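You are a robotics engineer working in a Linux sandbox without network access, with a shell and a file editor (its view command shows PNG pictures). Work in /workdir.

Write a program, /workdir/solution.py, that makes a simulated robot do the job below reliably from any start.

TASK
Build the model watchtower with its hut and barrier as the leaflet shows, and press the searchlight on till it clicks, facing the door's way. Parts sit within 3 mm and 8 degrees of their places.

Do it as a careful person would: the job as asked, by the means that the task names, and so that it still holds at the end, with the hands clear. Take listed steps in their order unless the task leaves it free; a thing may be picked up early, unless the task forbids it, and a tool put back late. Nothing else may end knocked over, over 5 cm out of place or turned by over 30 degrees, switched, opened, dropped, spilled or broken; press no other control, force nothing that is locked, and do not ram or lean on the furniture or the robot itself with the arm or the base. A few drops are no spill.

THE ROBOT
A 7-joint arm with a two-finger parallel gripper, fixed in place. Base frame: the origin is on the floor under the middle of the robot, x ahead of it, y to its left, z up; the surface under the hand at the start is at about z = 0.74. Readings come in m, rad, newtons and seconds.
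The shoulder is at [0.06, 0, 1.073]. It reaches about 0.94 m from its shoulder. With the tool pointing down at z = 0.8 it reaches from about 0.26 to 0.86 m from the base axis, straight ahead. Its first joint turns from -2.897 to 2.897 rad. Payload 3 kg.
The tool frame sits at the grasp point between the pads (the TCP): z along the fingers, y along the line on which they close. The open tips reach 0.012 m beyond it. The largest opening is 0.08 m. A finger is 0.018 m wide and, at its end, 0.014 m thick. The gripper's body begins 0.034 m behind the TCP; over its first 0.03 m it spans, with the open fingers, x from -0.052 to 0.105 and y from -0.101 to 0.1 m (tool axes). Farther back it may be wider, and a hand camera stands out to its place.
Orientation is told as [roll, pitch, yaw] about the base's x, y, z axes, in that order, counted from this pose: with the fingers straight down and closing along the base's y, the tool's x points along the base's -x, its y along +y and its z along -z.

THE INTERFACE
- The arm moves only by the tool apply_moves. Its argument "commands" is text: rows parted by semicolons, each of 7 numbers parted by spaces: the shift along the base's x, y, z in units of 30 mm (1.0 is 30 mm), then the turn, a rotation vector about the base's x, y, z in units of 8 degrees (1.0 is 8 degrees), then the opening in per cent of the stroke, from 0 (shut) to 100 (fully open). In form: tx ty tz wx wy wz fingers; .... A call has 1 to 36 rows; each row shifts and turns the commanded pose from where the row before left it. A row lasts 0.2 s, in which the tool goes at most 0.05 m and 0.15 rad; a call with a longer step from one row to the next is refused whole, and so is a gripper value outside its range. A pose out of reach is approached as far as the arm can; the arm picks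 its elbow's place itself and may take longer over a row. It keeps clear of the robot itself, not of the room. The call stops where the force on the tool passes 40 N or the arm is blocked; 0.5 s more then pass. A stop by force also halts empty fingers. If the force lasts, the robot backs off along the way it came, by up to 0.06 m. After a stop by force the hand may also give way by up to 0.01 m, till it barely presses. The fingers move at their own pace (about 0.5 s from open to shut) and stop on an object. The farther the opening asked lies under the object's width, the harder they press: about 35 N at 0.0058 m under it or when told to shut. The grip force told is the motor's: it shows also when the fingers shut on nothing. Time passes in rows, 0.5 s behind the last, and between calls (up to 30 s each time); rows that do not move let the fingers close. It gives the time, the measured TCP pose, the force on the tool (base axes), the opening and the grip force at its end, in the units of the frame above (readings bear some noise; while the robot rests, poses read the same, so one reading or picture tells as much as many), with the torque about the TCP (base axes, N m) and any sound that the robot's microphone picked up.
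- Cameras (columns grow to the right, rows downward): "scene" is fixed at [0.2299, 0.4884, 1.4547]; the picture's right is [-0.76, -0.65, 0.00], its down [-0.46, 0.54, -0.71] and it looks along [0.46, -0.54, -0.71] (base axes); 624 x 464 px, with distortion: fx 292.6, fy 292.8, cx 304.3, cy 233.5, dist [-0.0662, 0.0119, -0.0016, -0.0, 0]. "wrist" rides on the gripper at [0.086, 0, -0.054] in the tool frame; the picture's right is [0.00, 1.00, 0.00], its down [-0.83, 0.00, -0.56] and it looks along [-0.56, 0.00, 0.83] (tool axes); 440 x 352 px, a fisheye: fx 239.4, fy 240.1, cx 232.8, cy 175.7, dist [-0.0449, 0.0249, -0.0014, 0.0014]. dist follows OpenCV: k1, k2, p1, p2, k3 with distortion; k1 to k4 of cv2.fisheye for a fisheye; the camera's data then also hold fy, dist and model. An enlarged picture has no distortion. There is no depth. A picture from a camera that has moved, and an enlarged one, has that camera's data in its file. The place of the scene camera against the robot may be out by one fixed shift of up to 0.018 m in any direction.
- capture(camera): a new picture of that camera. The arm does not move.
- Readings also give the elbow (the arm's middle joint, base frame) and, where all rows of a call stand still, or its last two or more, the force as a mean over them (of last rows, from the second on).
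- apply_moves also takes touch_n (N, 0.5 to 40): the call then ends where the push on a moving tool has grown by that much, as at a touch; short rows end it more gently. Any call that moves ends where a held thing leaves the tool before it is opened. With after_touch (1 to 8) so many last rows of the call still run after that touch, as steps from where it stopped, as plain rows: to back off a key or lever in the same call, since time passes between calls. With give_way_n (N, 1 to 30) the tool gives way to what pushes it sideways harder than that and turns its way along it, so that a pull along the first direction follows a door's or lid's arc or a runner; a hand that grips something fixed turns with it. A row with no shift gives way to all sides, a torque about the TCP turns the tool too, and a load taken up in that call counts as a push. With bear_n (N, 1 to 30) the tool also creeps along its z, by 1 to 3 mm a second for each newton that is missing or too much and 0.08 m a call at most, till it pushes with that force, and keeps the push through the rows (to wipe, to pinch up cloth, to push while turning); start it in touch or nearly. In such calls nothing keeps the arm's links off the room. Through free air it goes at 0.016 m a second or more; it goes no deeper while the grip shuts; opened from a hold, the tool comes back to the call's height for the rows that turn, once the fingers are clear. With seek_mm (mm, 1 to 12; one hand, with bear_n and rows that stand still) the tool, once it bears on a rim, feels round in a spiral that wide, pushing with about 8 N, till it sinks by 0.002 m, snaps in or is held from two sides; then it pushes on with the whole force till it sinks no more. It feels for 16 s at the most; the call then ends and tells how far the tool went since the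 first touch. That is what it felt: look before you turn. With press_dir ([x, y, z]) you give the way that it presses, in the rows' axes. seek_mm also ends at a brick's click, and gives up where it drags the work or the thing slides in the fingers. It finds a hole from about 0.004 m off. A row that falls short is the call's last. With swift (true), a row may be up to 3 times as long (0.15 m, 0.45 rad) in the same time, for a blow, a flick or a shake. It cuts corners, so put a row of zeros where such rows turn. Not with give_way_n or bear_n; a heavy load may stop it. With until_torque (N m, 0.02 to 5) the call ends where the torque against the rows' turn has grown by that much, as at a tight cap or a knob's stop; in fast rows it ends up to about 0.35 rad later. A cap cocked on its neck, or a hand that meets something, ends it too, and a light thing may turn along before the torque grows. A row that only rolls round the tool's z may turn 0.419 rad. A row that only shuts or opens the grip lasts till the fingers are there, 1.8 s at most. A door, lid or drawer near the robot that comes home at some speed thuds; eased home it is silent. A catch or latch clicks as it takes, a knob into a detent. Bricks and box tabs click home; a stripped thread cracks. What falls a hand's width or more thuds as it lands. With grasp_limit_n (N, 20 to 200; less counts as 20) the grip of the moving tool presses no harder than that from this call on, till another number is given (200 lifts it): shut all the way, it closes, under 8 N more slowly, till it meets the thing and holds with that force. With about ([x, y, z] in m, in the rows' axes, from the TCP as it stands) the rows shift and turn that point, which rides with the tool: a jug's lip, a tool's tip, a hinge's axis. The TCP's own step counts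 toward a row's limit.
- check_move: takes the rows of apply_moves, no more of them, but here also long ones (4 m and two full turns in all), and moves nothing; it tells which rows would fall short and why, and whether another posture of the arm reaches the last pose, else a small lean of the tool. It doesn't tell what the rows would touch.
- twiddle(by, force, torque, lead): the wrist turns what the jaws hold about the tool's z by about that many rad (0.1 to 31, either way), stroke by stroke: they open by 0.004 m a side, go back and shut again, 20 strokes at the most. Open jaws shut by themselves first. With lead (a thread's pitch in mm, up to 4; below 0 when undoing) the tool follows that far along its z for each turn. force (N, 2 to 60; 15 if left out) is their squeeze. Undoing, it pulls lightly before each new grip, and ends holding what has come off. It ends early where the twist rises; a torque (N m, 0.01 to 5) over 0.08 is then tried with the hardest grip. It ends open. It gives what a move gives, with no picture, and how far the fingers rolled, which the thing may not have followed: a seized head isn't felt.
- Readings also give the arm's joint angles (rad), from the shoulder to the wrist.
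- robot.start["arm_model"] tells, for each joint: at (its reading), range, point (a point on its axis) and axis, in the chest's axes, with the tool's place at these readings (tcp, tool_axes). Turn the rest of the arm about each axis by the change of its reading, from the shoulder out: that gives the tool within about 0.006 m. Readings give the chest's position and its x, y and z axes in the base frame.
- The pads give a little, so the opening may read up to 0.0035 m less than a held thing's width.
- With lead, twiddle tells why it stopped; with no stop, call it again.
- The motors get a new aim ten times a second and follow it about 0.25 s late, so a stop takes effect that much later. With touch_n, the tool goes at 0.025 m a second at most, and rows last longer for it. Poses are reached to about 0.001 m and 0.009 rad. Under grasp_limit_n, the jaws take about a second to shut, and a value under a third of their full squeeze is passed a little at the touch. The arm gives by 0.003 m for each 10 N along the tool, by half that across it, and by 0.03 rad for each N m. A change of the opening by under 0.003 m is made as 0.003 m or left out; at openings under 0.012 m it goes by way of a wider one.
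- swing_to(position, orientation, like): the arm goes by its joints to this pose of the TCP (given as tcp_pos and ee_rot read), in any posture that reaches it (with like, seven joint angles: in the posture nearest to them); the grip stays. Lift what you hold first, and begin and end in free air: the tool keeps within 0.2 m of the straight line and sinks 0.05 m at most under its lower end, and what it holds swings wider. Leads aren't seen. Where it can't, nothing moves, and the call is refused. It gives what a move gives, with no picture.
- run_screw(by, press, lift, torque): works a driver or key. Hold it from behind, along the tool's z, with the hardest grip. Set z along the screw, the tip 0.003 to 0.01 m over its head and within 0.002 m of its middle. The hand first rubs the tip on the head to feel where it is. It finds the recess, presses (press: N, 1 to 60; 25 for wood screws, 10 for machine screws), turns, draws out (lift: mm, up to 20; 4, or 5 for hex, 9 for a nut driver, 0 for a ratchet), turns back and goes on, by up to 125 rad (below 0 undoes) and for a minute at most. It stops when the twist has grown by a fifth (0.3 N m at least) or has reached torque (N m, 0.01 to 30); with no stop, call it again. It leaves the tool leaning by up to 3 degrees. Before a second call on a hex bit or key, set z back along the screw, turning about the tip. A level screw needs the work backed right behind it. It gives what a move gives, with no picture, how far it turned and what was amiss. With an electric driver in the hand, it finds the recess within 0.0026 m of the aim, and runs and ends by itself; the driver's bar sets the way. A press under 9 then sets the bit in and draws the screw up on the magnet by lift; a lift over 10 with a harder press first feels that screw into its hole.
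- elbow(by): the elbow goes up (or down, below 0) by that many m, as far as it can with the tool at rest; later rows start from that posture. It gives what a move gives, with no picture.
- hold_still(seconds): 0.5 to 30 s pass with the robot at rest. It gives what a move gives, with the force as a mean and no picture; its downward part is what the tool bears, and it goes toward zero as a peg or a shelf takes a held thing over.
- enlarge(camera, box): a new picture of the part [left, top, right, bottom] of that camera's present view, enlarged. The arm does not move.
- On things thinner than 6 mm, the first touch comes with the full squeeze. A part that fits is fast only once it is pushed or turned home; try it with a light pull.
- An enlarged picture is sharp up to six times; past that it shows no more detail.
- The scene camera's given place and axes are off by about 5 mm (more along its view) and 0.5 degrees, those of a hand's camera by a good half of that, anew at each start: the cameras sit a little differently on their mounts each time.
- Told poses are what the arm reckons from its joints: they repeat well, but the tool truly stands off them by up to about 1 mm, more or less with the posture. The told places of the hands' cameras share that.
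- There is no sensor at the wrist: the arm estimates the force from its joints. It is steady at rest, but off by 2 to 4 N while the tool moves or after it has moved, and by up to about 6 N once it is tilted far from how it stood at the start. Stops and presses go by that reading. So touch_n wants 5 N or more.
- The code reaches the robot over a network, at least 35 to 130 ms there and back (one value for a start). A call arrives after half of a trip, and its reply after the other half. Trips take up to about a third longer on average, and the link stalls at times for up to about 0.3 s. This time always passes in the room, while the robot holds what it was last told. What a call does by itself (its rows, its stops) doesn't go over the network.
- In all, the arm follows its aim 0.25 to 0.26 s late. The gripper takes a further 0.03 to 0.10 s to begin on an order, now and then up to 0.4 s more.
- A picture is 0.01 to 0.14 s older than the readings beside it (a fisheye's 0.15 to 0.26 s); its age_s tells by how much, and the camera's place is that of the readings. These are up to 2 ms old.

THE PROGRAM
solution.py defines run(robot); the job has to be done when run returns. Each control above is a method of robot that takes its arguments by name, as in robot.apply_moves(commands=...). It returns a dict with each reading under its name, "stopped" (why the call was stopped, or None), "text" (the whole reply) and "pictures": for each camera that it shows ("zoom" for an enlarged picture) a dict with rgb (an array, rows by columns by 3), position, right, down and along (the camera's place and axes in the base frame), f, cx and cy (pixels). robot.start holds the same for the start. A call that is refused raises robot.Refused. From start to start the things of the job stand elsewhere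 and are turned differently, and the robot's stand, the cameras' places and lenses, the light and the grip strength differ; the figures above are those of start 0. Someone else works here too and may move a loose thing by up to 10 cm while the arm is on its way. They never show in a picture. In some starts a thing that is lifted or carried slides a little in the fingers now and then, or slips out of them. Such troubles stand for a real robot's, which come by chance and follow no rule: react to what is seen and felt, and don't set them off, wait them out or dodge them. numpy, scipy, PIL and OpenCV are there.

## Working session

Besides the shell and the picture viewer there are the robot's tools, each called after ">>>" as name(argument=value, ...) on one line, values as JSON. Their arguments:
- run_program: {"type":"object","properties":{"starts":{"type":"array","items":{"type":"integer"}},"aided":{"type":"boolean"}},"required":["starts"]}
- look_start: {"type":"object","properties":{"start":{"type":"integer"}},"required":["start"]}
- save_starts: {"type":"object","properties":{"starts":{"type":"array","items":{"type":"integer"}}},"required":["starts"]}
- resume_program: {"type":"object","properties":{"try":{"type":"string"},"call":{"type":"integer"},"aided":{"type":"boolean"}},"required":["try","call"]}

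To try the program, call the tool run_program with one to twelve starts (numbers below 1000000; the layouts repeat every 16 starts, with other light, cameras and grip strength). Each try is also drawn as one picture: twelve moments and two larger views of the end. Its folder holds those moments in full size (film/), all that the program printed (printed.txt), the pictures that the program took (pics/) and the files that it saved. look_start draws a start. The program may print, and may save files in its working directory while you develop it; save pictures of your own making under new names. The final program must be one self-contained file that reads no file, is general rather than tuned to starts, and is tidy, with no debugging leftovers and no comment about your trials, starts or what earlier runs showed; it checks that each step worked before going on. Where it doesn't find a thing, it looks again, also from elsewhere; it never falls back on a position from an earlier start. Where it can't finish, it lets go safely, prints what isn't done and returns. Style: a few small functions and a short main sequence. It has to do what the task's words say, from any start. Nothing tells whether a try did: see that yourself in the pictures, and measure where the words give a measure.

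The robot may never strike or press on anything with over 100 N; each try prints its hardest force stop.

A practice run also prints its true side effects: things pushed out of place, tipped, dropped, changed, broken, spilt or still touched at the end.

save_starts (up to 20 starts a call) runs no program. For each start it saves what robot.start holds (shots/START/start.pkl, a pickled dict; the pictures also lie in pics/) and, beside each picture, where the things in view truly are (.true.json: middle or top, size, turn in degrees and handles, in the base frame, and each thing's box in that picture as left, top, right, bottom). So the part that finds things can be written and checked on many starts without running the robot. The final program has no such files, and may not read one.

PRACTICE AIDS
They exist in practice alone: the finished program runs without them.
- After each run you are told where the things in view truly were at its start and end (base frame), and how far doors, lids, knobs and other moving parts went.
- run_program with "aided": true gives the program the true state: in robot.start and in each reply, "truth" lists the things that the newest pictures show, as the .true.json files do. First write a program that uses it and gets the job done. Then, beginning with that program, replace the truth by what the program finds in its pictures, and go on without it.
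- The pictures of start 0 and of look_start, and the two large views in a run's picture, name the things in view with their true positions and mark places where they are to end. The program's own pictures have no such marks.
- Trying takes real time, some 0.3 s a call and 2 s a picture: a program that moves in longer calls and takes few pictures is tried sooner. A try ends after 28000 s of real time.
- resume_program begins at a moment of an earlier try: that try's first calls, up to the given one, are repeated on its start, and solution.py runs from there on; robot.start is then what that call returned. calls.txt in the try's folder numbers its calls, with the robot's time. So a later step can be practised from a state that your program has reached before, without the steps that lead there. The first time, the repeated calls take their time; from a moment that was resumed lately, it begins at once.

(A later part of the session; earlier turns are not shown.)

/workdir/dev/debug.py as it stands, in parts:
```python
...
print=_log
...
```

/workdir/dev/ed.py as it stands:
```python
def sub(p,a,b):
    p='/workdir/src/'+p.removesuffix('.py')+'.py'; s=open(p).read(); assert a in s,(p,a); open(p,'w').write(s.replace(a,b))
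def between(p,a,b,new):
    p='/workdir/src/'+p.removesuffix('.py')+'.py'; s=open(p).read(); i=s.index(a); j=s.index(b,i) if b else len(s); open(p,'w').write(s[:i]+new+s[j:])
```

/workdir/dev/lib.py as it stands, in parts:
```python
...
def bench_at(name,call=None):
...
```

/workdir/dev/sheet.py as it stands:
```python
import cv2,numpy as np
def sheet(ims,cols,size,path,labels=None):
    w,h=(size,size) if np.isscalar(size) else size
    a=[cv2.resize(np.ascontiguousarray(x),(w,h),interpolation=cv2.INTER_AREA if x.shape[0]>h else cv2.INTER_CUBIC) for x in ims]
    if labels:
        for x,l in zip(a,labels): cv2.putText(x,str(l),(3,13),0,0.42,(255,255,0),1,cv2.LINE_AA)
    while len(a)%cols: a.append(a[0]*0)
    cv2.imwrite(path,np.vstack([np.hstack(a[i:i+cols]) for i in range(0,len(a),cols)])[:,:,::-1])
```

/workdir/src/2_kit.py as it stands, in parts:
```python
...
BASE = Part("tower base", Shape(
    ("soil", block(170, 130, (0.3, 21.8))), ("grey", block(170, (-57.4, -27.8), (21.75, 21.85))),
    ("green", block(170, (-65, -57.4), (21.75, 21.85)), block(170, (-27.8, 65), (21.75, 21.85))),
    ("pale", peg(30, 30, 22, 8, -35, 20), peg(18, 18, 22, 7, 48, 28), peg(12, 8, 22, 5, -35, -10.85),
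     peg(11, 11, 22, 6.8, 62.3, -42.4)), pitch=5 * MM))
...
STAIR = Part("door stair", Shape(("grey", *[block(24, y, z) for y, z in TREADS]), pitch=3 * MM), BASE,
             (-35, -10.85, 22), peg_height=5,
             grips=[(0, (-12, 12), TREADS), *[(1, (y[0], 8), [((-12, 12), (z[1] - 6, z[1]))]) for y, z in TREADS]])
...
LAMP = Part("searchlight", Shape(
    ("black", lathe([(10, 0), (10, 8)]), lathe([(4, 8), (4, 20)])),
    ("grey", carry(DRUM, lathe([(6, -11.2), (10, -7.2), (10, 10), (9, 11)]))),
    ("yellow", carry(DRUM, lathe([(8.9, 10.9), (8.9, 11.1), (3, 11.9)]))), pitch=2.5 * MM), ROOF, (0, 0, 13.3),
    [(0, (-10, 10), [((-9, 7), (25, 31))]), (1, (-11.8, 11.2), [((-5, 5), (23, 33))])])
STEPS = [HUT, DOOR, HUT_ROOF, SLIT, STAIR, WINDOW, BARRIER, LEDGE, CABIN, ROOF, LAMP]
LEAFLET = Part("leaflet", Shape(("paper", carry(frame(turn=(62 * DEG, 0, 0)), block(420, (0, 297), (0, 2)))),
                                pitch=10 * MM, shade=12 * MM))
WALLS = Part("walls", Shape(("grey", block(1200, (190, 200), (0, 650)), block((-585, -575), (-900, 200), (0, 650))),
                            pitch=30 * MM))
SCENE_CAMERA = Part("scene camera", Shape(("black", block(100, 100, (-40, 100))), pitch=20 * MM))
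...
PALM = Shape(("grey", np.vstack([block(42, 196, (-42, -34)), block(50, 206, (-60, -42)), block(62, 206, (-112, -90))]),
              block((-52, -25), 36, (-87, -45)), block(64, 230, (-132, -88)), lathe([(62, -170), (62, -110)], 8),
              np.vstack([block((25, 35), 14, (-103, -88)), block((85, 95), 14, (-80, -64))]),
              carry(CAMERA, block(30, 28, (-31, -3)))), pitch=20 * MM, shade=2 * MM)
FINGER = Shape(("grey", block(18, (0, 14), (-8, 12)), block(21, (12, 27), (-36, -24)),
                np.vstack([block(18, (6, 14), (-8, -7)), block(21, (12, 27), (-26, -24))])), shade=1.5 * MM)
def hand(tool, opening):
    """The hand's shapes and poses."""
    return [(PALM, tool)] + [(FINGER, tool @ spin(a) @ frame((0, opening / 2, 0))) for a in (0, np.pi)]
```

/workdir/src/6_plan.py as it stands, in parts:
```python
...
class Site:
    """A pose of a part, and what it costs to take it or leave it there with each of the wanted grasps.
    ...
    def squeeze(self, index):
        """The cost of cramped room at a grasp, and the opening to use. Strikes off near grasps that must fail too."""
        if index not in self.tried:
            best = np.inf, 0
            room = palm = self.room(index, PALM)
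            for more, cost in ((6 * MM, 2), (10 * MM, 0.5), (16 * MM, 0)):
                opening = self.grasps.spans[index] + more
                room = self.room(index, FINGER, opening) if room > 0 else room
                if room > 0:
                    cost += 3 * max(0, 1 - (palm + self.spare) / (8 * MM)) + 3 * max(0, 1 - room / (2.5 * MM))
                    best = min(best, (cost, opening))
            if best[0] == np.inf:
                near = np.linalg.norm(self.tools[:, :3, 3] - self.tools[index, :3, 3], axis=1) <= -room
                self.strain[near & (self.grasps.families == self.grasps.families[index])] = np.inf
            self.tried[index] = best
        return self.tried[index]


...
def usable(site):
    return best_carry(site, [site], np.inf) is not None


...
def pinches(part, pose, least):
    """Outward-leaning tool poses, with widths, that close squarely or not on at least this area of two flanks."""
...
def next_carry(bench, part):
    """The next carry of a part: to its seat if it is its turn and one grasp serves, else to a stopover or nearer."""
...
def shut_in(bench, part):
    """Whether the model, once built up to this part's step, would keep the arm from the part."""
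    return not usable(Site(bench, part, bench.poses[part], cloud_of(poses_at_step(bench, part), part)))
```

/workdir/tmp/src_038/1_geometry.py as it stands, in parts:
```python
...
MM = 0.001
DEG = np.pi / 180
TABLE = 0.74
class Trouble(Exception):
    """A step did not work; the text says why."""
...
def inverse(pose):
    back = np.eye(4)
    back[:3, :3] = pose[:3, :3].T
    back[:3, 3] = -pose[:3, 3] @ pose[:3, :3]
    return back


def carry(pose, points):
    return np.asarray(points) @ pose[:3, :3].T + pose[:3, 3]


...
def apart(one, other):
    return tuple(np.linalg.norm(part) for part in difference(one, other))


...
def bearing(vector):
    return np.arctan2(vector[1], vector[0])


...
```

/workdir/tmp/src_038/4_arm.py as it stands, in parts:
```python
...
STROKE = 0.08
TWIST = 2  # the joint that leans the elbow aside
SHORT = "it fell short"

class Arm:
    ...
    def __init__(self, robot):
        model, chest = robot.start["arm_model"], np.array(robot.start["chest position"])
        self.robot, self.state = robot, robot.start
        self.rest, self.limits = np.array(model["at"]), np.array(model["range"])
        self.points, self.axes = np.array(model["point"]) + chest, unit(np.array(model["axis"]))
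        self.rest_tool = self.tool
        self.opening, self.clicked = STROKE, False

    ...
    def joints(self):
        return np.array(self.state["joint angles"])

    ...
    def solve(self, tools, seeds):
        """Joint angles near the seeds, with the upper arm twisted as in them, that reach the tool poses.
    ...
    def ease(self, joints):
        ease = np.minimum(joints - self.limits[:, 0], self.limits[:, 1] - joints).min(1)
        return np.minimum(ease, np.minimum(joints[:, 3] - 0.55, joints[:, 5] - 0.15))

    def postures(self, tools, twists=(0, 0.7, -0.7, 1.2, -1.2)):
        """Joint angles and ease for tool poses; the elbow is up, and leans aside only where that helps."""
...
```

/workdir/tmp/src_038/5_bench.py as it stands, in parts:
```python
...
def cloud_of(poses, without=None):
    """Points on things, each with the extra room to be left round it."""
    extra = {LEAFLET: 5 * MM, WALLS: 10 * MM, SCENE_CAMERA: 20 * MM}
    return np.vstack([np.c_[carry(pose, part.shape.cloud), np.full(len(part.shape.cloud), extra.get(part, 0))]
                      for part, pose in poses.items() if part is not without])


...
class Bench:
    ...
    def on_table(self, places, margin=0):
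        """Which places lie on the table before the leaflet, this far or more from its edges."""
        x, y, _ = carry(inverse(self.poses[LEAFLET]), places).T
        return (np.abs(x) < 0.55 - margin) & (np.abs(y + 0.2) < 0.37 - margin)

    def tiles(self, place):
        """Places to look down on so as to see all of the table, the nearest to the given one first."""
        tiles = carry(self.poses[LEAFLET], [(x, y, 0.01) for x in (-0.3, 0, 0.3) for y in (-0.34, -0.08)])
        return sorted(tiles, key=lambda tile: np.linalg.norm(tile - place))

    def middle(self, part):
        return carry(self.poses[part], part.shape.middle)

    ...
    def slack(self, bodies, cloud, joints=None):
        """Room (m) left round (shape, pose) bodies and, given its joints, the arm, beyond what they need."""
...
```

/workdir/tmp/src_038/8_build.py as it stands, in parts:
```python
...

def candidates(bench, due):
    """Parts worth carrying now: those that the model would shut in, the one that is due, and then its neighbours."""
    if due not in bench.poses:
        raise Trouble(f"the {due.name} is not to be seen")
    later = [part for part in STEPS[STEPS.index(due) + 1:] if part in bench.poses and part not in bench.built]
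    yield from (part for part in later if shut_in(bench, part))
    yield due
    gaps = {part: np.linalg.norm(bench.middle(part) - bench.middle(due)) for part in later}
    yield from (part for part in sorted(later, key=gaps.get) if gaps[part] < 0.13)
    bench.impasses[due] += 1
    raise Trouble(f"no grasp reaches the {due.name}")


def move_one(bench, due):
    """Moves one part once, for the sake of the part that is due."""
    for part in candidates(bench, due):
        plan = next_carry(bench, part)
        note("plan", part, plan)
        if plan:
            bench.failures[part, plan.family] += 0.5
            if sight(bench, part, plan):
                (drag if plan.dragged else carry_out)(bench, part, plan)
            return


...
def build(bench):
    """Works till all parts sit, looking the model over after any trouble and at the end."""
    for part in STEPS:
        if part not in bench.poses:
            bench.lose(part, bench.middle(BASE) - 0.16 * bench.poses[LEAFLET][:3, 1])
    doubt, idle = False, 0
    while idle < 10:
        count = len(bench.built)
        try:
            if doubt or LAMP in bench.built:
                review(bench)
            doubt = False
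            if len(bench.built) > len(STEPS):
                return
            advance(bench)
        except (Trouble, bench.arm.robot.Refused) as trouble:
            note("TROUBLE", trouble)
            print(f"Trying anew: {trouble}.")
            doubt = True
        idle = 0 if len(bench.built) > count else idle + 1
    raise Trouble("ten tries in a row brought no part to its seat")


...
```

View /workdir/runs/038_start221/film.png

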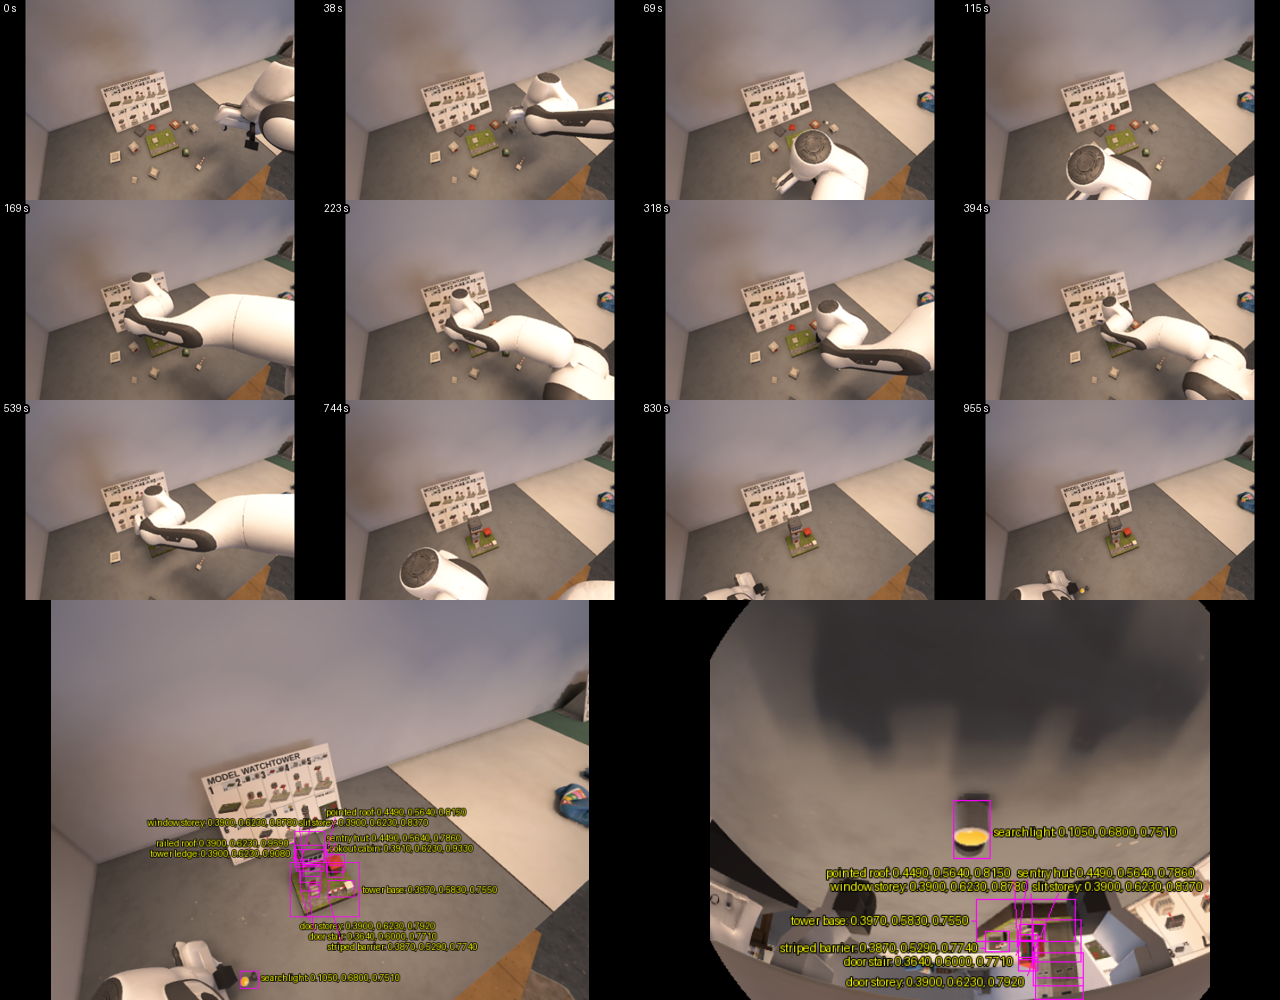

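```bash
cd /workdir; awk '$1>=105 && $1<=185 || /^  [#~]1[2-7]/' runs/038_start221/log.txt | grep -v "after\|seen\|support\|aim" | cut -c1-210 | head -30; echo; grep -v "after\|seen\|support\|aim\|held\|down\|Trying" runs/038_start214/log.txt | cut -c1-200 | head -50
```

```text
115 213s plan railed roof STOP grasp [10.5  0.  18. ] z[ 0.2  0.  -1. ] x[-1.   0.  -0.2] span58 open74/74 goal[ 89.2 534.2 741.1] up1.0 j3 0.0/0.7 cpu68
120 224s take railed roof [-2.1 -1.1 -0.1] [-0.1  0.   0.1] m0.62/0.99 [426.8 739.7 751.7] T[428 740 752] y-108 t0
  #122 apply_moves None {'out of reach, approached as far as the arm can': 'row 12 (row 12: the arm is stretched; short by 0.006 m and 0.0 rad)'}
122 228s grip 16.1 0.1 [-0.4, -0.8, 1.4]
  ~124 rows expected [ 1.1  1.6  0.   0.  -0.   1.3 -0.2] got [ 1.1  1.2  0.   0.9  0.   0.9 -0.2] from [ 1.1  1.5  0.   0.4 -0.   1.  -0.2]
125 232s TROUBLE the fingers did not close on the railed roof
144 268s plan railed roof STOP grasp [ 7.5  0.  18. ] z[ 0.2 -0.  -1. ] x[ 1.  -0.   0.2] span58 open74/74 goal[ 89.2 534.2 741.1] up1.0 j3 0.0/0.7 cpu86
150 281s take railed roof [ 0.9  0.9 -0.5] [-0.1  0.  -0. ] m0.72/1.01 [427.5 741.6 751.3] T[428 740 752] y-108 t0
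  #152 apply_moves None {'out of reach, approached as far as the arm can': 'row 13 (row 13: the arm is stretched; short by 0.006 m and 0.0 rad)'}
153 286s grip -0.9 28.6 [-0.1, -0.1, 0.0]
  ~154 rows expected [ 1.1  1.6  0.1  0.2 -0.   1.2 -3.3] got [ 1.1  1.3  0.   0.7 -0.   0.9 -3.3] from [ 1.1  1.5  0.1  0.4 -0.   1.  -3.3]
159 294s held railed roof [-1.8  2.2 -0.4] [ 3.6 -0.5  0.3] m0.62/0.93
161 300s held railed roof [0.2 0.1 0.1] [ 0.2 -0.2 -0.1] m0.67/0.93
162 305s down T [-0.4  0.5 -0.7] [-0.2 -0.1 -0.1] [0.7, -1.4, 1.1]
166 308s plan sentry hut FINAL grasp [ 0.  0. 28.] z[ 0.2 -0.  -1. ] x[ 1.  -0.   0.2] span34 open50/50 goal[449.5 565.1 762. ] up1.0 j3 0.0/0.0 cpu94
172 319s take sentry hut [ 0.3 -0.5 -0. ] [0.  0.  0.2] m0.87/0.41 [375.2 433.  764.6] T[375 432 764] y-78 t0
175 324s grip 0.0 29.2 [0.5, -2.1, 0.6]
179 328s held sentry hut [1.1 1.4 0.9] [-0.3 -0.4  0.2] m0.90/0.40
181 332s held sentry hut [-0.   0.  -0.3] [0.1 0.  0. ] m0.93/0.40
182 335s down T [-0.   0.7  0.1] [-0.1  0.4  0.3] [0.1, -1.7, 0.0]

136 246s plan door stair None cpu78
139 259s plan lookout cabin STOP grasp [ 0.  0. 27.] z[ 0.5 -0.  -0.9] x[ 0.9 -0.   0.5] span54 open70/70 goal[562.2 147.2 739.9] up1.0 j3 0.0/0.7 cpu83
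145 268s take lookout cabin [ 0.8 -2.6  0.5] [-0.   0.  -0.2] m0.88/0.51 [650.4 634.8 762.7] T[648 635 762] y143 t0
148 274s grip 0.0 43.1 [0.5, 0.9, 0.2]
161 292s plan door stair None cpu86
161 292s plan sentry hut FINAL grasp [ 0.  0. 28.] z[ 0.  0. -1.] x[-0. -1.  0.] span34 open50/50 goal[494.4 488.9 762. ] up1.0 j3 0.0/0.0 cpu89
166 303s take sentry hut [ 0.1 -1.7  0. ] [0.  0.  0.5] m0.89/0.41 [524.7 591.7 764.6] T[523 591 764] y82 t0
169 309s grip 0.0 42.7 [-1.3, -0.2, -0.1]
180 323s plan door stair None cpu92
180 323s plan door storey FINAL grasp [ 0.  0. 38.] z[ 0.  0. -1.] x[-0.  1.  0.] span44 open60/60 goal[523.2 410.7 762. ] up1.0 j3 0.0/0.0 cpu93
183 330s take door storey [-2.2  0.5  0. ] [0.1 0.  0.1] m0.81/0.47 [651.1  36.9 770.1] T[650  35 770] y173 t0
186 336s grip 0.0 42.8 [1.3, -0.1, 0.4]
202 360s plan door stair None cpu97
202 360s plan pointed roof FINAL grasp [ 0.   0.  16.5] z[ 0.  0. -1.] x[-0. -1.  0.] span42 open58/58 goal[494.4 488.9 804. ] up1.0 j3 0.0/0.0 cpu109
206 378s take pointed roof [-1.5 -2.3  0. ] [0.  0.  0.1] m0.70/0.32 [709.8 373.  751.6] T[709 372 751] y-121 t0
209 384s grip -0.8 42.6 [-0.3, -0.4, 0.0]
223 403s plan door stair None cpu113
223 403s plan slit storey FINAL grasp [ 0.   0.  25.7] z[ 0.  0. -1.] x[-0. -1.  0.] span44 open60/60 goal[523.2 410.7 814. ] up1.0 j3 0.0/0.0 cpu114
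226 411s take slit storey [-0.8 -1.2  0.3] [0.  0.  0.6] m0.79/0.52 [677.1 471.1 763.4] T[676 470 763] y56 t0
229 416s grip 0.0 42.4 [0.2, -1.1, -0.7]
240 431s plan door stair None cpu119
240 431s TROUBLE no grasp reaches the door stair
244 438s plan door stair None cpu124
244 438s TROUBLE no grasp reaches the door stair
248 444s plan door stair None cpu128
248 444s TROUBLE no grasp reaches the door stair
252 449s plan door stair None cpu134
252 449s TROUBLE no grasp reaches the door stair
256 455s plan door stair None cpu139
256 455s TROUBLE no grasp reaches the door stair
260 462s plan door stair None cpu144
260 462s TROUBLE no grasp reaches the door stair
264 467s plan door stair None cpu149
264 467s TROUBLE no grasp reaches the door stair
Traceback (most recent call last):
  File "solution.py", line 1764, in build
    advance(bench)
    ~~~~~~~^^^^^^^
  File "solution.py", line 1741, in advance
    move_one(bench, due)
    ~~~~~~~~^^^^^^^^^^^^
  File "solution.py", line 1726, in move_one
    for part in candidates(bench, due):
                ~~~~~~~~~~^^^^^^^^^^^^
  File "solution.py", line 1721, in candidates
    raise Trouble(f"no grasp reaches the {due.name}")
<run_path>.Trouble: no grasp reaches the door stair

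During handling of the above exception, another exception occurred:
```

```bash
cd /workdir; grep "plan door stair" runs/028_start134/log.txt | cut -c1-190; cat > tmp/s1.py <<'E'
import sys; sys.path.insert(0,'/workdir/dev')
from lib import *
for run,call,imp in (('038_start214',161,0),('038_start214',264,6)):
    b=bench_at(run,call); b.surveys=1; b.impasses[STAIR]=imp
    part=STAIR; pose=b.poses[part]; print(run,call,'stair',pose[:3,3],bearing(pose[:,0])/DEG,'r',np.hypot(*pose[:2,3]),'bearing',bearing(pose[:,3])/DEG, 'leaflet frame',carry(inverse(b.poses[LEAFLET]),pose[:3,3]))
    print({p.name:q[:2,3].round(3).tolist() for p,q in b.poses.items() if apart(q,pose)[0]<.25})
    src=Site(b,part,pose,cloud_of(b.obstacles,part)); print('reachable grasps',(src.strain<np.inf).sum(),'usable',usable(src))
    found=pinches(part,pose,50*MM**2/(1+imp)); joints,ease=b.arm.postures([t for t,_ in found]); print('pinches',len(found),'reach',(ease>.02).sum(), 'best ease',ease.max())
    cloud=cloud_of(b.obstacles)
    for n in np.flatnonzero(ease>.02)[:12]:
        t,w=found[n]; op=min(w+.014,STROKE)
        print(n,'z',t[:3,2],'x',t[:3,0],'h %.0f w %.0f'%((t[2,3]-TABLE)/MM,w/MM),'ease %.2f'%ease[n],'j3',joints[n][2].round(1),[round(b.slack([h],cloud)/MM,1) for h in hand(t,op)],'arm',round(b.slack([],cloud,joints[n])/MM,1))
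E
time OMP_NUM_THREADS=1 python tmp/s1.py
```

```text
127 217s plan door stair None cpu54
152 262s plan door stair DRAG grasp [ 0.7 -2.8 17. ] z[-0.4  0.3 -0.9] x[-0.7  0.5  0.5] span29 open43/43 goal[669.7 591.5 740. ] up1.0 j3 0.0/0.0 cpu62
175 303s plan door stair DRAG grasp [ 5.  -3.3 17. ] z[-0.3 -0.  -0.9] x[-0.9 -0.1  0.3] span24 open38/38 goal[617.4 615.  740. ] up1.0 j3 0.0/0.0 cpu69
197 343s plan door stair DRAG grasp [ 5.9  2.2 25. ] z[-0.3  0.  -0.9] x[ 0.9 -0.1 -0.3] span13 open27/27 goal[558.8 631.  740. ] up1.0 j3 0.0/0.0 cpu80
296 504s plan door stair STOP grasp [-1.5  0.  21. ] z[-0.2  0.  -1. ] x[-1.   0.   0.2] span16 open32/32 goal[502.9 -68.2 740.5] up1.0 j3 0.0/0.0 cpu107
319 541s plan door stair FINAL grasp [ 0.  -8.5 18. ] z[-0.   0.5 -0.9] x[-0.   0.9  0.5] span24 open40/40 goal[551.  415.9 762. ] up1.0 j3 0.0/0.0 cpu109
038_start214 161 stair [0.73 0.57 0.74] -100.62305011697227 r 0.9264844454776653 bearing 38.13253479263967 leaflet frame [-0.23 -0.12 -0.  ]
{'tower base': [0.534, 0.45], 'sentry hut': [0.525, 0.593], 'pointed roof': [0.711, 0.375], 'door stair': [0.729, 0.572], 'slit storey': [0.678, 0.472]}
reachable grasps 0 usable False
pinches 442 reach 92 best ease 0.26231917822463635
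6 z [ 0.28  0.71 -0.64] x [-0.24 -0.6  -0.77] h 17 w 27 ease 0.12 j3 0.0 [np.float64(-31.8), np.float64(0.9), np.float64(0.9)] arm 42.6
7 z [ 0.28  0.71 -0.64] x [0.24 0.6  0.77] h 17 w 27 ease 0.11 j3 0.0 [np.float64(-11.5), np.float64(0.9), np.float64(0.9)] arm 42.5
10 z [ 0.16  0.75 -0.64] x [-0.13 -0.63 -0.77] h 17 w 24 ease 0.05 j3 0.7 [np.float64(-31.8), np.float64(0.9), np.float64(0.9)] arm 38.3
11 z [ 0.16  0.75 -0.64] x [0.13 0.63 0.77] h 17 w 24 ease 0.04 j3 0.7 [np.float64(-10.4), np.float64(0.9), np.float64(0.9)] arm 38.2
28 z [ 0.16  0.75 -0.64] x [-0.13 -0.63 -0.77] h 17 w 24 ease 0.16 j3 0.7 [np.float64(-31.8), np.float64(0.9), np.float64(0.9)] arm 40.7
29 z [ 0.16  0.75 -0.64] x [0.13 0.63 0.77] h 17 w 24 ease 0.15 j3 0.7 [np.float64(-12.3), np.float64(0.9), np.float64(0.9)] arm 40.6
30 z [ 0.24  0.6  -0.77] x [-0.28 -0.71 -0.64] h 17 w 25 ease 0.12 j3 0.0 [np.float64(-13.6), np.float64(0.5), np.float64(0.5)] arm 50.0
31 z [ 0.24  0.6  -0.77] x [0.28 0.71 0.64] h 17 w 25 ease 0.05 j3 -0.7 [np.float64(-7.0), np.float64(0.5), np.float64(0.5)] arm 50.0
46 z [ 0.28  0.71 -0.64] x [-0.24 -0.6  -0.77] h 17 w 26 ease 0.18 j3 0.0 [np.float64(-31.8), np.float64(0.9), np.float64(0.9)] arm 44.9
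47 z [ 0.28  0.71 -0.64] x [0.24 0.6  0.77] h 17 w 26 ease 0.18 j3 0.0 [np.float64(-13.5), np.float64(0.9), np.float64(0.9)] arm 44.9
48 z [ 0.13  0.63 -0.77] x [-0.16 -0.75 -0.64] h 17 w 23 ease 0.06 j3 0.7 [np.float64(-13.6), np.float64(0.5), np.float64(0.5)] arm 50.0
66 z [ 0.16  0.75 -0.64] x [-0.13 -0.63 -0.77] h 17 w 21 ease 0.19 j3 0.7 [np.float64(-31.8), np.float64(0.9), np.float64(0.9)] arm 41.7
038_start214 264 stair [0.73 0.57 0.74] -100.62305011697227 r 0.9264844454776653 bearing 38.13253479263967 leaflet frame [-0.23 -0.12 -0.  ]
{'tower base': [0.534, 0.45], 'door stair': [0.729, 0.572], 'sentry hut': [0.494, 0.489]}
reachable grasps 0 usable False
pinches 704 reach 185 best ease 0.26231917822463635
6 z [ 0.28  0.71 -0.64] x [-0.24 -0.6  -0.77] h 17 w 27 ease 0.12 j3 0.0 [np.float64(-31.8), np.float64(0.9), np.float64(0.9)] arm -28.8
7 z [ 0.28  0.71 -0.64] x [0.24 0.6  0.77] h 17 w 27 ease 0.11 j3 0.0 [np.float64(2.1), np.float64(0.9), np.float64(0.9)] arm -29.0
10 z [ 0.16  0.75 -0.64] x [-0.13 -0.63 -0.77] h 17 w 24 ease 0.05 j3 0.7 [np.float64(-31.8), np.float64(0.9), np.float64(0.9)] arm -27.8
11 z [ 0.16  0.75 -0.64] x [0.13 0.63 0.77] h 17 w 24 ease 0.04 j3 0.7 [np.float64(2.1), np.float64(0.9), np.float64(0.9)] arm -27.9
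28 z [ 0.16  0.75 -0.64] x [-0.13 -0.63 -0.77] h 17 w 24 ease 0.16 j3 0.7 [np.float64(-31.8), np.float64(0.9), np.float64(0.9)] arm -24.3
29 z [ 0.16  0.75 -0.64] x [0.13 0.63 0.77] h 17 w 24 ease 0.15 j3 0.7 [np.float64(2.1), np.float64(0.9), np.float64(0.9)] arm -24.4
30 z [ 0.24  0.6  -0.77] x [-0.28 -0.71 -0.64] h 17 w 25 ease 0.12 j3 0.0 [np.float64(-13.6), np.float64(0.5), np.float64(0.5)] arm -19.0
31 z [ 0.24  0.6  -0.77] x [0.28 0.71 0.64] h 17 w 25 ease 0.05 j3 -0.7 [np.float64(14.0), np.float64(0.5), np.float64(0.5)] arm -17.3
46 z [ 0.28  0.71 -0.64] x [-0.24 -0.6  -0.77] h 17 w 26 ease 0.18 j3 0.0 [np.float64(-31.8), np.float64(0.9), np.float64(0.9)] arm -24.3
47 z [ 0.28  0.71 -0.64] x [0.24 0.6  0.77] h 17 w 26 ease 0.18 j3 0.0 [np.float64(2.1), np.float64(0.9), np.float64(0.9)] arm -24.5
48 z [ 0.13  0.63 -0.77] x [-0.16 -0.75 -0.64] h 17 w 23 ease 0.06 j3 0.7 [np.float64(-13.6), np.float64(0.5), np.float64(0.5)] arm -9.9
66 z [ 0.16  0.75 -0.64] x [-0.13 -0.63 -0.77] h 17 w 21 ease 0.19 j3 0.7 [np.float64(-31.8), np.float64(0.9), np.float64(0.9)] arm -21.0
real	0m2.909s
user	0m2.778s
sys	0m0.120s
```

```bash
cd /workdir; for r in runs/0{28,34,38}_*; do n=$(grep " plan .* None" $r/log.txt | awk '{print $4"_"$5}' | sort | uniq -c | tr '\n' ' '); [ -n "$n" ] && echo "$r $n"; done; cat dev/fake.py; for r in runs/0{28,38}_*; do echo "$(basename $r) $(tail -1 $r/printed.txt | cut -c1-150)"; done
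```

```text
runs/028_start134       1 door_stair 
runs/034_start207       1 door_stair 
runs/038_start214      12 door_stair 
runs/038_start223       1 door_stair 
from lib import *
LEAF={}
def fake_bench(i,seed=0):
    class R: start=pickle.load(open(f'/workdir/shots/{i}/start.pkl','rb'))
    b=Bench(R); T=truth_of(i); rng=np.random.default_rng(seed)
    for n,t in T.items():
        if n in ALL:
            if n=='searchlight': b.poses[LAMP]=frame(t['centre'][:2]+[TABLE])@spin(rng.uniform(0,6.28))@LAMP.rests()[rng.choice([1,4])]
            elif n=='leaflet': b.poses[LEAFLET]=b.poses[WALLS]=true_pose(t)@frame((0,-.025,0))
            else: b.poses[ALL[n]]=true_pose(t)

    return b
_fb=fake_bench
def fake_bench(i,seed=0):
    b=_fb(i,seed)
    for r in sorted(glob.glob('/workdir/runs/0*')):
        if int(r.split('start')[1])%16==i and os.path.exists(r+'/states.pkl'):
            S=pickle.load(open(r+'/states.pkl','rb'))['states']; s=S[min(S)]
            if len(s['built'])==1 and 'leaflet' in s['poses']:
                for n,p in s['poses'].items():
                    if n in ALL and ALL[n] not in b.poses: b.poses[ALL[n]]=p
                b.poses[WALLS]=b.poses[LEAFLET]
    return b
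028_start128 cpu 105 built 11 ['stop:cabin', '#104 the lookout cabin is not where it was', 'stop:stair', 'stop:searchlight']
028_start130 cpu 176 built 11 ['stop:roof', '#125 the fingers did not close on the railed roof', 'stop:roof', '#145 the fingers did not close on the railed roof', 
028_start131 cpu 105 built 11 ['stop:stair', 'stop:searchlight']
028_start133 cpu 96 built 11 ['stop:searchlight']
028_start134 cpu 137 built 11 ['stop:cabin', 'drag:stair', 'drag:stair', 'drag:stair', 'stop:stair', 'stop:searchlight']
028_start136 cpu 126 built 7 ['stop:roof', '#115 the railed roof left the fingers', 'stop:roof', 'stop:stair', '#341 the window storey is not where it was', '#367 
028_start137 cpu 148 built 11 ['drag:stair', 'stop:stair', 'stop:searchlight', 'stop:searchlight']
028_start138 cpu 178 built 11 ['#199 the slit storey left the fingers', 'stop:stair', 'stop:searchlight']
028_start140 cpu 115 built 11 ['stop:stair', '#274 the striped barrier is not where it was', 'stop:searchlight']
028_start141 cpu 94 built 11 ['stop:roof', '#135 the sentry hut is not where it was', 'stop:searchlight']
038_start212 cpu 134 built 11 ['drag:ledge', 'stop:searchlight']
038_start213 cpu 277 built 11 ['#166 the pointed roof is not where it was', 'stop:searchlight', '#352 the searchlight left the fingers', 'stop:searchlight', 'stop:
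038_start214 cpu 148 built 4 ['stop:cabin', '#240 no grasp reaches the door stair', '#244 no grasp reaches the door stair', '#248 no grasp reaches the door stair',
038_start215 cpu 218 built 11 ['#235 the window storey left the fingers', 'stop:searchlight', 'stop:searchlight', '#398 the searchlight left the fingers', 'stop:se
038_start216 cpu 139 built 11 ['stop:roof', 'stop:stair', 'stop:searchlight']
038_start217 cpu 189 built 11 ['drag:stair', 'stop:stair', 'stop:searchlight', 'stop:searchlight']
038_start218 cpu 242 built 11 ['drag:roof', 'stop:stair', '#267 the fingers did not close on the window storey', 'stop:searchlight']
038_start219 cpu 280 built 10 ['stop:searchlight', '#323 the searchlight left the fingers', '#386 the searchlight is not to be seen', '#448 the searchlight is not 
038_start220 cpu 139 built 11 ['stop:stair', 'stop:searchlight']
038_start221 cpu 210 built 10 ['stop:roof', '#125 the fingers did not close on the railed roof', 'stop:roof', '#223 the pointed roof left the fingers', 'stop:searc
038_start222 cpu 139 built 11 ['#141 the door storey left the fingers', 'stop:stair', 'stop:searchlight']
038_start223 cpu 174 built 11 ['drag:stair', 'stop:stair', 'stop:searchlight']
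```

```bash
cd /workdir; cat > tmp/e.py <<'E'
import sys; sys.path.insert(0,'/workdir/dev')
from ed import *
between('8_build','def candidates(','def move_one(','''def candidates(bench, due):
    """Parts worth carrying now: those that the model would shut in and the one due, each before its neighbours."""
    if due not in bench.poses:
        raise Trouble(f"the {due.name} is not to be seen")
    loose = [part for part in STEPS if part in bench.poses and part not in bench.built]
    for wanted in [part for part in loose if part is not due and shut_in(bench, part)] + [due]:
        gaps = {part: np.linalg.norm(bench.middle(part) - bench.middle(wanted)) for part in loose}
        yield from (part for part in sorted(loose, key=gaps.get) if gaps[part] < 0.15)
    bench.impasses[due] += 1
    raise Trouble(f"no grasp reaches the {due.name}")


''')
sub('8_build','while idle < 10:','while idle < 16:')
sub('8_build','ten tries in a row brought','many tries in a row brought')
sub('4_arm','''        self.rest_tool = self.tool
''','''        self.limits[0] = self.limits[0].clip(-SWEEP, SWEEP)
        self.rest_tool = self.tool
''')
sub('4_arm','''SHORT = "it fell short"''','''SWEEP = 1.95  # turned farther, the first joint takes the elbow to the posts behind the robot
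SHORT = "it fell short"''')
sub('6_plan','''            room = palm = self.room(index, PALM)
''','''            in_reach = self.bench.arm.solve(self.tools[[index]], self.joints[index])[1] > 0
            room = palm = self.room(index, PALM) if in_reach else 0
''')
E
python tmp/e.py; ls tmp/*.py dev/*.py; cat > tmp/l3.py <<'E'
import sys; sys.path.insert(0,'/workdir/dev')
from lib import *
import lib
def fp(bench,part):
    things=cloud_of({o:p for o,p in bench.poses.items() if o not in (part,WALLS,SCENE_CAMERA)})
    grid=np.array([(x,y,-0.01) for x in np.arange(-.2,.21,.02) for y in np.arange(-.2,.21,.02)])
    for tile in sorted(bench.tiles(bench.middle(BASE)),key=lambda t:abs(np.hypot(*t[:2])-.55))[:4]:
        places=tile+grid; places=places[bench.on_table(places,.11)]
        rooms=cdist(places[:,:2],things[::5,:2]).min(1,initial=1); places=places[rooms>.06]; rooms=rooms[rooms>.06]
        merits=np.minimum(rooms,.14)-.6*np.abs(np.hypot(*places[:,:2].T)-.58)
        for _ in range(3):
            if len(places) and merits.max()>-1:
                place=places[merits.argmax()]; merits[np.linalg.norm(places-place,axis=1)<.08]=-1; yield place
lib.free_places=fp
def show(c): return c and '%s g%s z%s x%s goal%s up%.1f j1 %.1f/%.1f j3 %.1f/%.1f'%('FINAL' if c.final else 'DRAG' if c.dragged else 'TIP' if c.tipped else 'STOP',(c.grasp[:3,3]/MM).round(1),c.grasp[:3,2].round(1),c.grasp[:3,0].round(1),c.goal[:2,3],c.goal[2,2],c.postures[0][0],c.postures[1][0],c.postures[0][2],c.postures[1][2])
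if __name__=='__main__':
  cases=[]
  for r in sorted(glob.glob('/workdir/runs/03[48]*')+glob.glob('/workdir/runs/028*')):
    c=[int(l.split()[0]) for l in open(r+'/log.txt') if ' plan searchlight' in l and 'DRAG' not in l]
    if c: cases.append((os.path.basename(r),c[0]))
  cases+=[('038_start221',442),('038_start215',418),('038_start215',498)]
  for run,call in cases[int(sys.argv[1])::2]:
    b=bench_at(run,call); b.surveys=1; out=[]
    for k in range(4):
        t=time.process_time(); c=next_carry(b,LAMP); print(run[4:] if k==0 else '        ','%.0fs'%(time.process_time()-t),show(c),flush=True)
        if not c or c.final or c.tipped: break
        b.poses[LAMP]=c.goal
E
(OMP_NUM_THREADS=1 python tmp/l3.py 0 > tmp/o0.txt 2>&1 &  OMP_NUM_THREADS=1 python tmp/l3.py 1 > tmp/o1.txt 2>&1; wait); cat tmp/o0.txt tmp/o1.txt | grep -v FINAL | sed 's/  */ /g'; cat tmp/o?.txt | grep -c FINAL
```

```text
dev/d1.py
dev/debug.py
dev/e1.py
dev/e2.py
dev/e3.py
dev/e4.py
dev/e5.py
dev/ed.py
dev/fake.py
dev/fitdims.py
dev/g1.py
dev/g2.py
dev/ims.py
dev/lean.py
dev/lib.py
dev/mini.py
dev/p1.py
dev/p2.py
dev/p3.py
dev/pv.py
dev/q1.py
dev/q10.py
dev/q11.py
dev/q12.py
dev/q13.py
dev/q14.py
dev/q15.py
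dev/q16.py
dev/q2.py
dev/q3.py
dev/q4.py
dev/q5.py
dev/q6.py
dev/q7.py
dev/q8.py
dev/q9.py
dev/r1.py
dev/r2.py
dev/rectp.py
dev/resume.py
dev/s1.py
dev/sh.py
dev/sheet.py
dev/unused.py
dev/v1.py
dev/v10.py
dev/v11.py
dev/v2.py
dev/v3.py
dev/v4.py
dev/v5.py
dev/v6.py
dev/v7.py
dev/v8.py
dev/v9.py
dev/x_door.py
dev/x_knock.py
dev/x_knock2.py
dev/x_lamp.py
dev/x_one.py
dev/x_probe.py
dev/x_seek.py
dev/x_tip.py
dev/x_when.py
tmp/a1.py
tmp/a2.py
tmp/a3.py
tmp/e.py
tmp/l1.py
tmp/l2.py
tmp/old.py
tmp/r1.py
tmp/s1.py
start128 3s STOP g[ 9. -0.3 27.5] z[-0.9 0. -0.5] x[-0.5 0. 0.9] goal[0.43 0.38] up1.0 j1 -0.0/0.9 j3 0.0/0.0
start131 2s STOP g[ 7.5 -0.3 30.5] z[-0.6 0. -0.8] x[ 0.8 -0. -0.6] goal[0.46 0.35] up1.0 j1 -0.0/0.7 j3 0.0/0.0
start134 1s STOP g[ 7.5 -0.3 30.5] z[-0.6 0. -0.8] x[ 0.8 -0. -0.6] goal[0.54 0.21] up1.0 j1 0.3/0.4 j3 0.0/0.0
start138 32s STOP g[ 9. -0.3 27.5] z[-0.9 0. -0.5] x[-0.5 0. 0.9] goal[0.4 0.42] up1.0 j1 -1.2/1.2 j3 1.2/0.0
start141 2s STOP g[ 7.5 -0.3 30.5] z[-0.6 0. -0.8] x[ 0.8 -0. -0.6] goal[0.49 0.32] up1.0 j1 0.7/0.6 j3 0.0/0.0
start207 2s STOP g[ 7.5 -0.3 30.5] z[-0.6 0. -0.8] x[ 0.8 -0. -0.6] goal[0.45 0.36] up1.0 j1 0.8/0.7 j3 -0.7/0.0
start213 1s STOP g[ 9. -0.3 27.5] z[-0.9 0. -0.5] x[-0.5 0. 0.9] goal[ 0.58 -0.08] up1.0 j1 0.1/-0.0 j3 0.0/0.0
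start216 4s STOP g[ 7.5 -0.3 30.5] z[-0.6 0. -0.8] x[ 0.8 -0. -0.6] goal[0.45 0.36] up1.0 j1 -0.2/0.7 j3 0.0/0.0
start218 38s STOP g[ 7.5 -0.3 30.5] z[-0.6 0. -0.8] x[ 0.8 -0. -0.6] goal[0.4 0.42] up1.0 j1 -0.1/0.4 j3 0.0/0.7
start220 1s STOP g[ 7.5 -0.3 30.5] z[-0.6 0. -0.8] x[ 0.8 -0. -0.6] goal[ 0.57 -0.09] up1.0 j1 0.1/-0.2 j3 0.0/0.0
start222 2s STOP g[ 7.5 -0.3 30.5] z[-0.6 0. -0.8] x[ 0.8 -0. -0.6] goal[0.48 0.32] up1.0 j1 0.2/0.6 j3 0.0/0.0
start221 16s STOP g[ 0. -5.5 23.5] z[ 0. 1. -0.2] x[-0. -0.2 -1. ] goal[0.11 0.56] up0.1 j1 1.5/1.5 j3 0.0/0.0
 4s STOP g[ 0. -7. 31.] z[-0. 0.9 -0.5] x[-0. 0.5 0.9] goal[0.09 0.57] up1.0 j1 0.7/1.3 j3 1.2/0.0
start215 0s None
start130 21s STOP g[ 6. -0.3 23. ] z[-1. 0. -0.] x[ 0. -0. -1.] goal[0.2 0.55] up0.0 j1 0.6/1.4 j3 0.0/0.0
 1s STOP g[ 7.5 -0.3 30.5] z[-0.6 0. -0.8] x[ 0.8 -0. -0.6] goal[0.18 0.55] up1.0 j1 1.6/1.3 j3 0.0/0.0
start133 2s STOP g[ 9. -0.3 27.5] z[-0.9 0. -0.5] x[-0.5 0. 0.9] goal[ 0.56 -0.14] up1.0 j1 0.1/-0.1 j3 0.0/0.0
start137 19s STOP g[ 6. -0.3 23. ] z[-1. 0. -0.] x[-0. 0. 1.] goal[ 0.58 -0.03] up0.0 j1 -0.7/-0.8 j3 0.7/0.7
 14s STOP g[ 6. -0.3 23. ] z[-1. 0. 0.2] x[-0.2 0. -1. ] goal[ 0.58 -0.03] up0.0 j1 -0.0/-0.0 j3 0.0/0.0
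 17s STOP g[ 6. -0.3 23. ] z[-1. 0. 0.2] x[-0.2 0. -1. ] goal[ 0.58 -0.03] up0.0 j1 -0.0/-0.0 j3 0.0/0.0
 14s STOP g[ 6. -0.3 23. ] z[-1. 0. 0.2] x[-0.2 0. -1. ] goal[ 0.58 -0.03] up0.0 j1 -0.0/-0.0 j3 0.0/0.0
start140 21s STOP g[ 7.5 -0.3 26. ] z[-1. 0. -0.2] x[ 0.2 -0. -1. ] goal[ 0.54 -0.21] up0.0 j1 -1.0/-0.4 j3 0.7/0.0
 2s STOP g[ 9. -0.3 27.5] z[-0.9 0. -0.5] x[-0.5 0. 0.9] goal[ 0.55 -0.19] up1.0 j1 1.0/-0.2 j3 -1.2/0.0
start201 20s STOP g[ 6. -0.3 23. ] z[-1. 0. -0.] x[-0. 0. 1.] goal[ 0.58 -0. ] up0.0 j1 -0.7/-0.8 j3 0.7/0.7
 18s STOP g[ 6. -0.3 23. ] z[-1. 0. 0.2] x[-0.2 0. -1. ] goal[ 0.58 -0. ] up0.0 j1 0.0/0.0 j3 0.0/0.0
 14s STOP g[ 6. -0.3 23. ] z[-1. 0. 0.2] x[-0.2 0. -1. ] goal[ 0.58 -0. ] up0.0 j1 0.0/0.0 j3 0.0/0.0
 14s STOP g[ 6. -0.3 23. ] z[-1. 0. 0.2] x[-0.2 0. -1. ] goal[ 0.58 -0. ] up0.0 j1 0.0/0.0 j3 0.0/0.0
start212 1s STOP g[ 7.5 -0.3 30.5] z[-0.6 0. -0.8] x[ 0.8 -0. -0.6] goal[0.49 0.31] up1.0 j1 0.6/0.6 j3 0.0/0.0
start215 11s STOP g[ 7.5 -0.3 26. ] z[-1. 0. -0.2] x[ 0.2 -0. -1. ] goal[0.46 0.32] up0.0 j1 0.0/0.6 j3 0.0/0.0
 2s STOP g[ 7.5 -0.3 30.5] z[-0.6 0. -0.8] x[ 0.8 -0. -0.6] goal[0.48 0.32] up1.0 j1 0.5/0.6 j3 0.0/0.0
start217 16s STOP g[ 6. -0.3 23. ] z[-1. 0. -0.] x[ 0. -0. -1.] goal[ 0.58 -0.03] up0.0 j1 -0.7/-0.8 j3 0.7/0.7
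 17s STOP g[ 7.5 -0.3 27.5] z[-1. 0. 0.2] x[-0.2 0. -1. ] goal[ 0.58 -0.03] up0.0 j1 -0.0/-0.0 j3 0.0/0.0
 18s STOP g[ 7.5 -0.3 27.5] z[-1. 0. 0.2] x[-0.2 0. -1. ] goal[ 0.58 -0.03] up0.0 j1 -0.0/-0.0 j3 0.0/0.0
 19s STOP g[ 7.5 -0.3 27.5] z[-1. 0. 0.2] x[-0.2 0. -1. ] goal[ 0.58 -0.03] up0.0 j1 -0.0/-0.0 j3 0.0/0.0
start219 24s STOP g[ 9. -0.3 27.5] z[-0.9 0. -0.5] x[-0.5 0. 0.9] goal[0.46 0.35] up1.0 j1 0.4/1.0 j3 -0.7/0.0
start221 4s STOP g[ 7.5 -0.3 30.5] z[-0.6 0. -0.8] x[ 0.8 -0. -0.6] goal[0.09 0.57] up1.0 j1 0.7/1.5 j3 0.0/0.0
start223 2s STOP g[ 9. -0.3 27.5] z[-0.9 0. -0.5] x[-0.5 0. 0.9] goal[0.43 0.39] up1.0 j1 0.8/0.9 j3 -0.7/0.0
start215 3s STOP g[ 0. -7. 31.] z[ 0. 0.6 -0.8] x[-0. -0.8 -0.6] goal[0.48 0.32] up1.0 j1 0.4/0.5 j3 0.0/0.0
21
```

```bash
cd /workdir; awk '$1>=474 && $1<=527' runs/038_start215/log.txt | grep -v "after\|aim" | cut -c1-200; cat > tmp/l4.py <<'E'
import sys; sys.path.insert(0,'/workdir/dev')
from lib import *
b=bench_at('038_start215',498); b.surveys=1
p=b.poses[LAMP]; print(p); print('in base frame',carry(inverse(b.poses[BASE]),b.middle(LAMP)))
src=Site(b,LAMP,p,cloud_of(b.obstacles,LAMP)); print((src.strain<np.inf).sum(), usable(src))
src=Site(b,LAMP,p,cloud_of(b.obstacles,LAMP))
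R=[(min(src.room(i,PALM),src.room(i,FINGER,src.grasps.spans[i]+.006)),src.room(i,PALM),i) for i in np.flatnonzero(src.strain<np.inf)[::3]]
for r,pm,i in sorted(R)[-5:]: print(r/MM,pm/MM,src.grasps.tools[i,:3,3]/MM,src.tools[i,:3,2])
E
OMP_NUM_THREADS=1 python tmp/l4.py
```

```text
475 862s TROUBLE the searchlight left the fingers
479 867s seen tower base [-1.   0.2  2.4] [-0.6  0.1 -0.2] m0.89/2.09 [514.2  27.5 757.6] T[516  28 755] y-44 t0
498 892s plan searchlight STOP grasp [-7.5 -0.3 39.5] z[ 0.6  0.  -0.8] x[-0.8  0.  -0.6] span23 open39/39 goal[481.8 324.  741.8] up1.0 j3 0.0/-0.7 cpu208
503 903s take searchlight [0.4 1.3 0. ] [0.1 0.5 0. ] m0.85/0.25 [508.9 144.5 750.4] T[508 143 750] y36 t90
506 909s grip -1.0 42.7 [-2.3, -1.0, 0.8]
514 927s held searchlight [1.5 0.5 0. ] [ 0.9 -0.4  0.1] m0.78/0.17
516 931s held searchlight [ 0.2 -0.  -0.2] [ 0.5 -0.1  0.1] m0.83/0.17
517 934s down T [ 0.2  0.4 -2.3] [0.3 0.1 0.2] [-2.9, 1.2, 1.3]
526 946s plan searchlight FINAL grasp [ 0.  -0.3 27.5] z[-0.2  0.  -1. ] x[ 1.  -0.  -0.2] span23 open39/39 goal[502.6  65.9 960.3] up1.0 j3 0.0/0.0 cpu215
[[ 0.01 -0.6  -0.8   0.52]
 [-0.01 -0.8   0.6   0.13]
 [-1.    0.01 -0.02  0.75]
 [ 0.    0.    0.    1.  ]]
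in base frame [-0.08  0.08  0.01]
125 False
-6.260970367719266 1.4749796462096876 [-7.5 -0.3 29. ] [ 0.62 -0.47 -0.63]
-5.491937751241783 -3.3032296156031875 [-6.  -0.3 29. ] [ 0.15 -0.12 -0.98]
-5.439145547755863 -0.006948487939719555 [-7.5 -0.3 29. ] [ 0.15 -0.12 -0.98]
-4.712222381075316 -0.6306165223554511 [-7.5 -0.3 29. ] [ 0.41 -0.31 -0.86]
-1.508466179154223 0.7910670094176363 [-6.  -0.3 33.5] [ 0.15 -0.12 -0.98]
```

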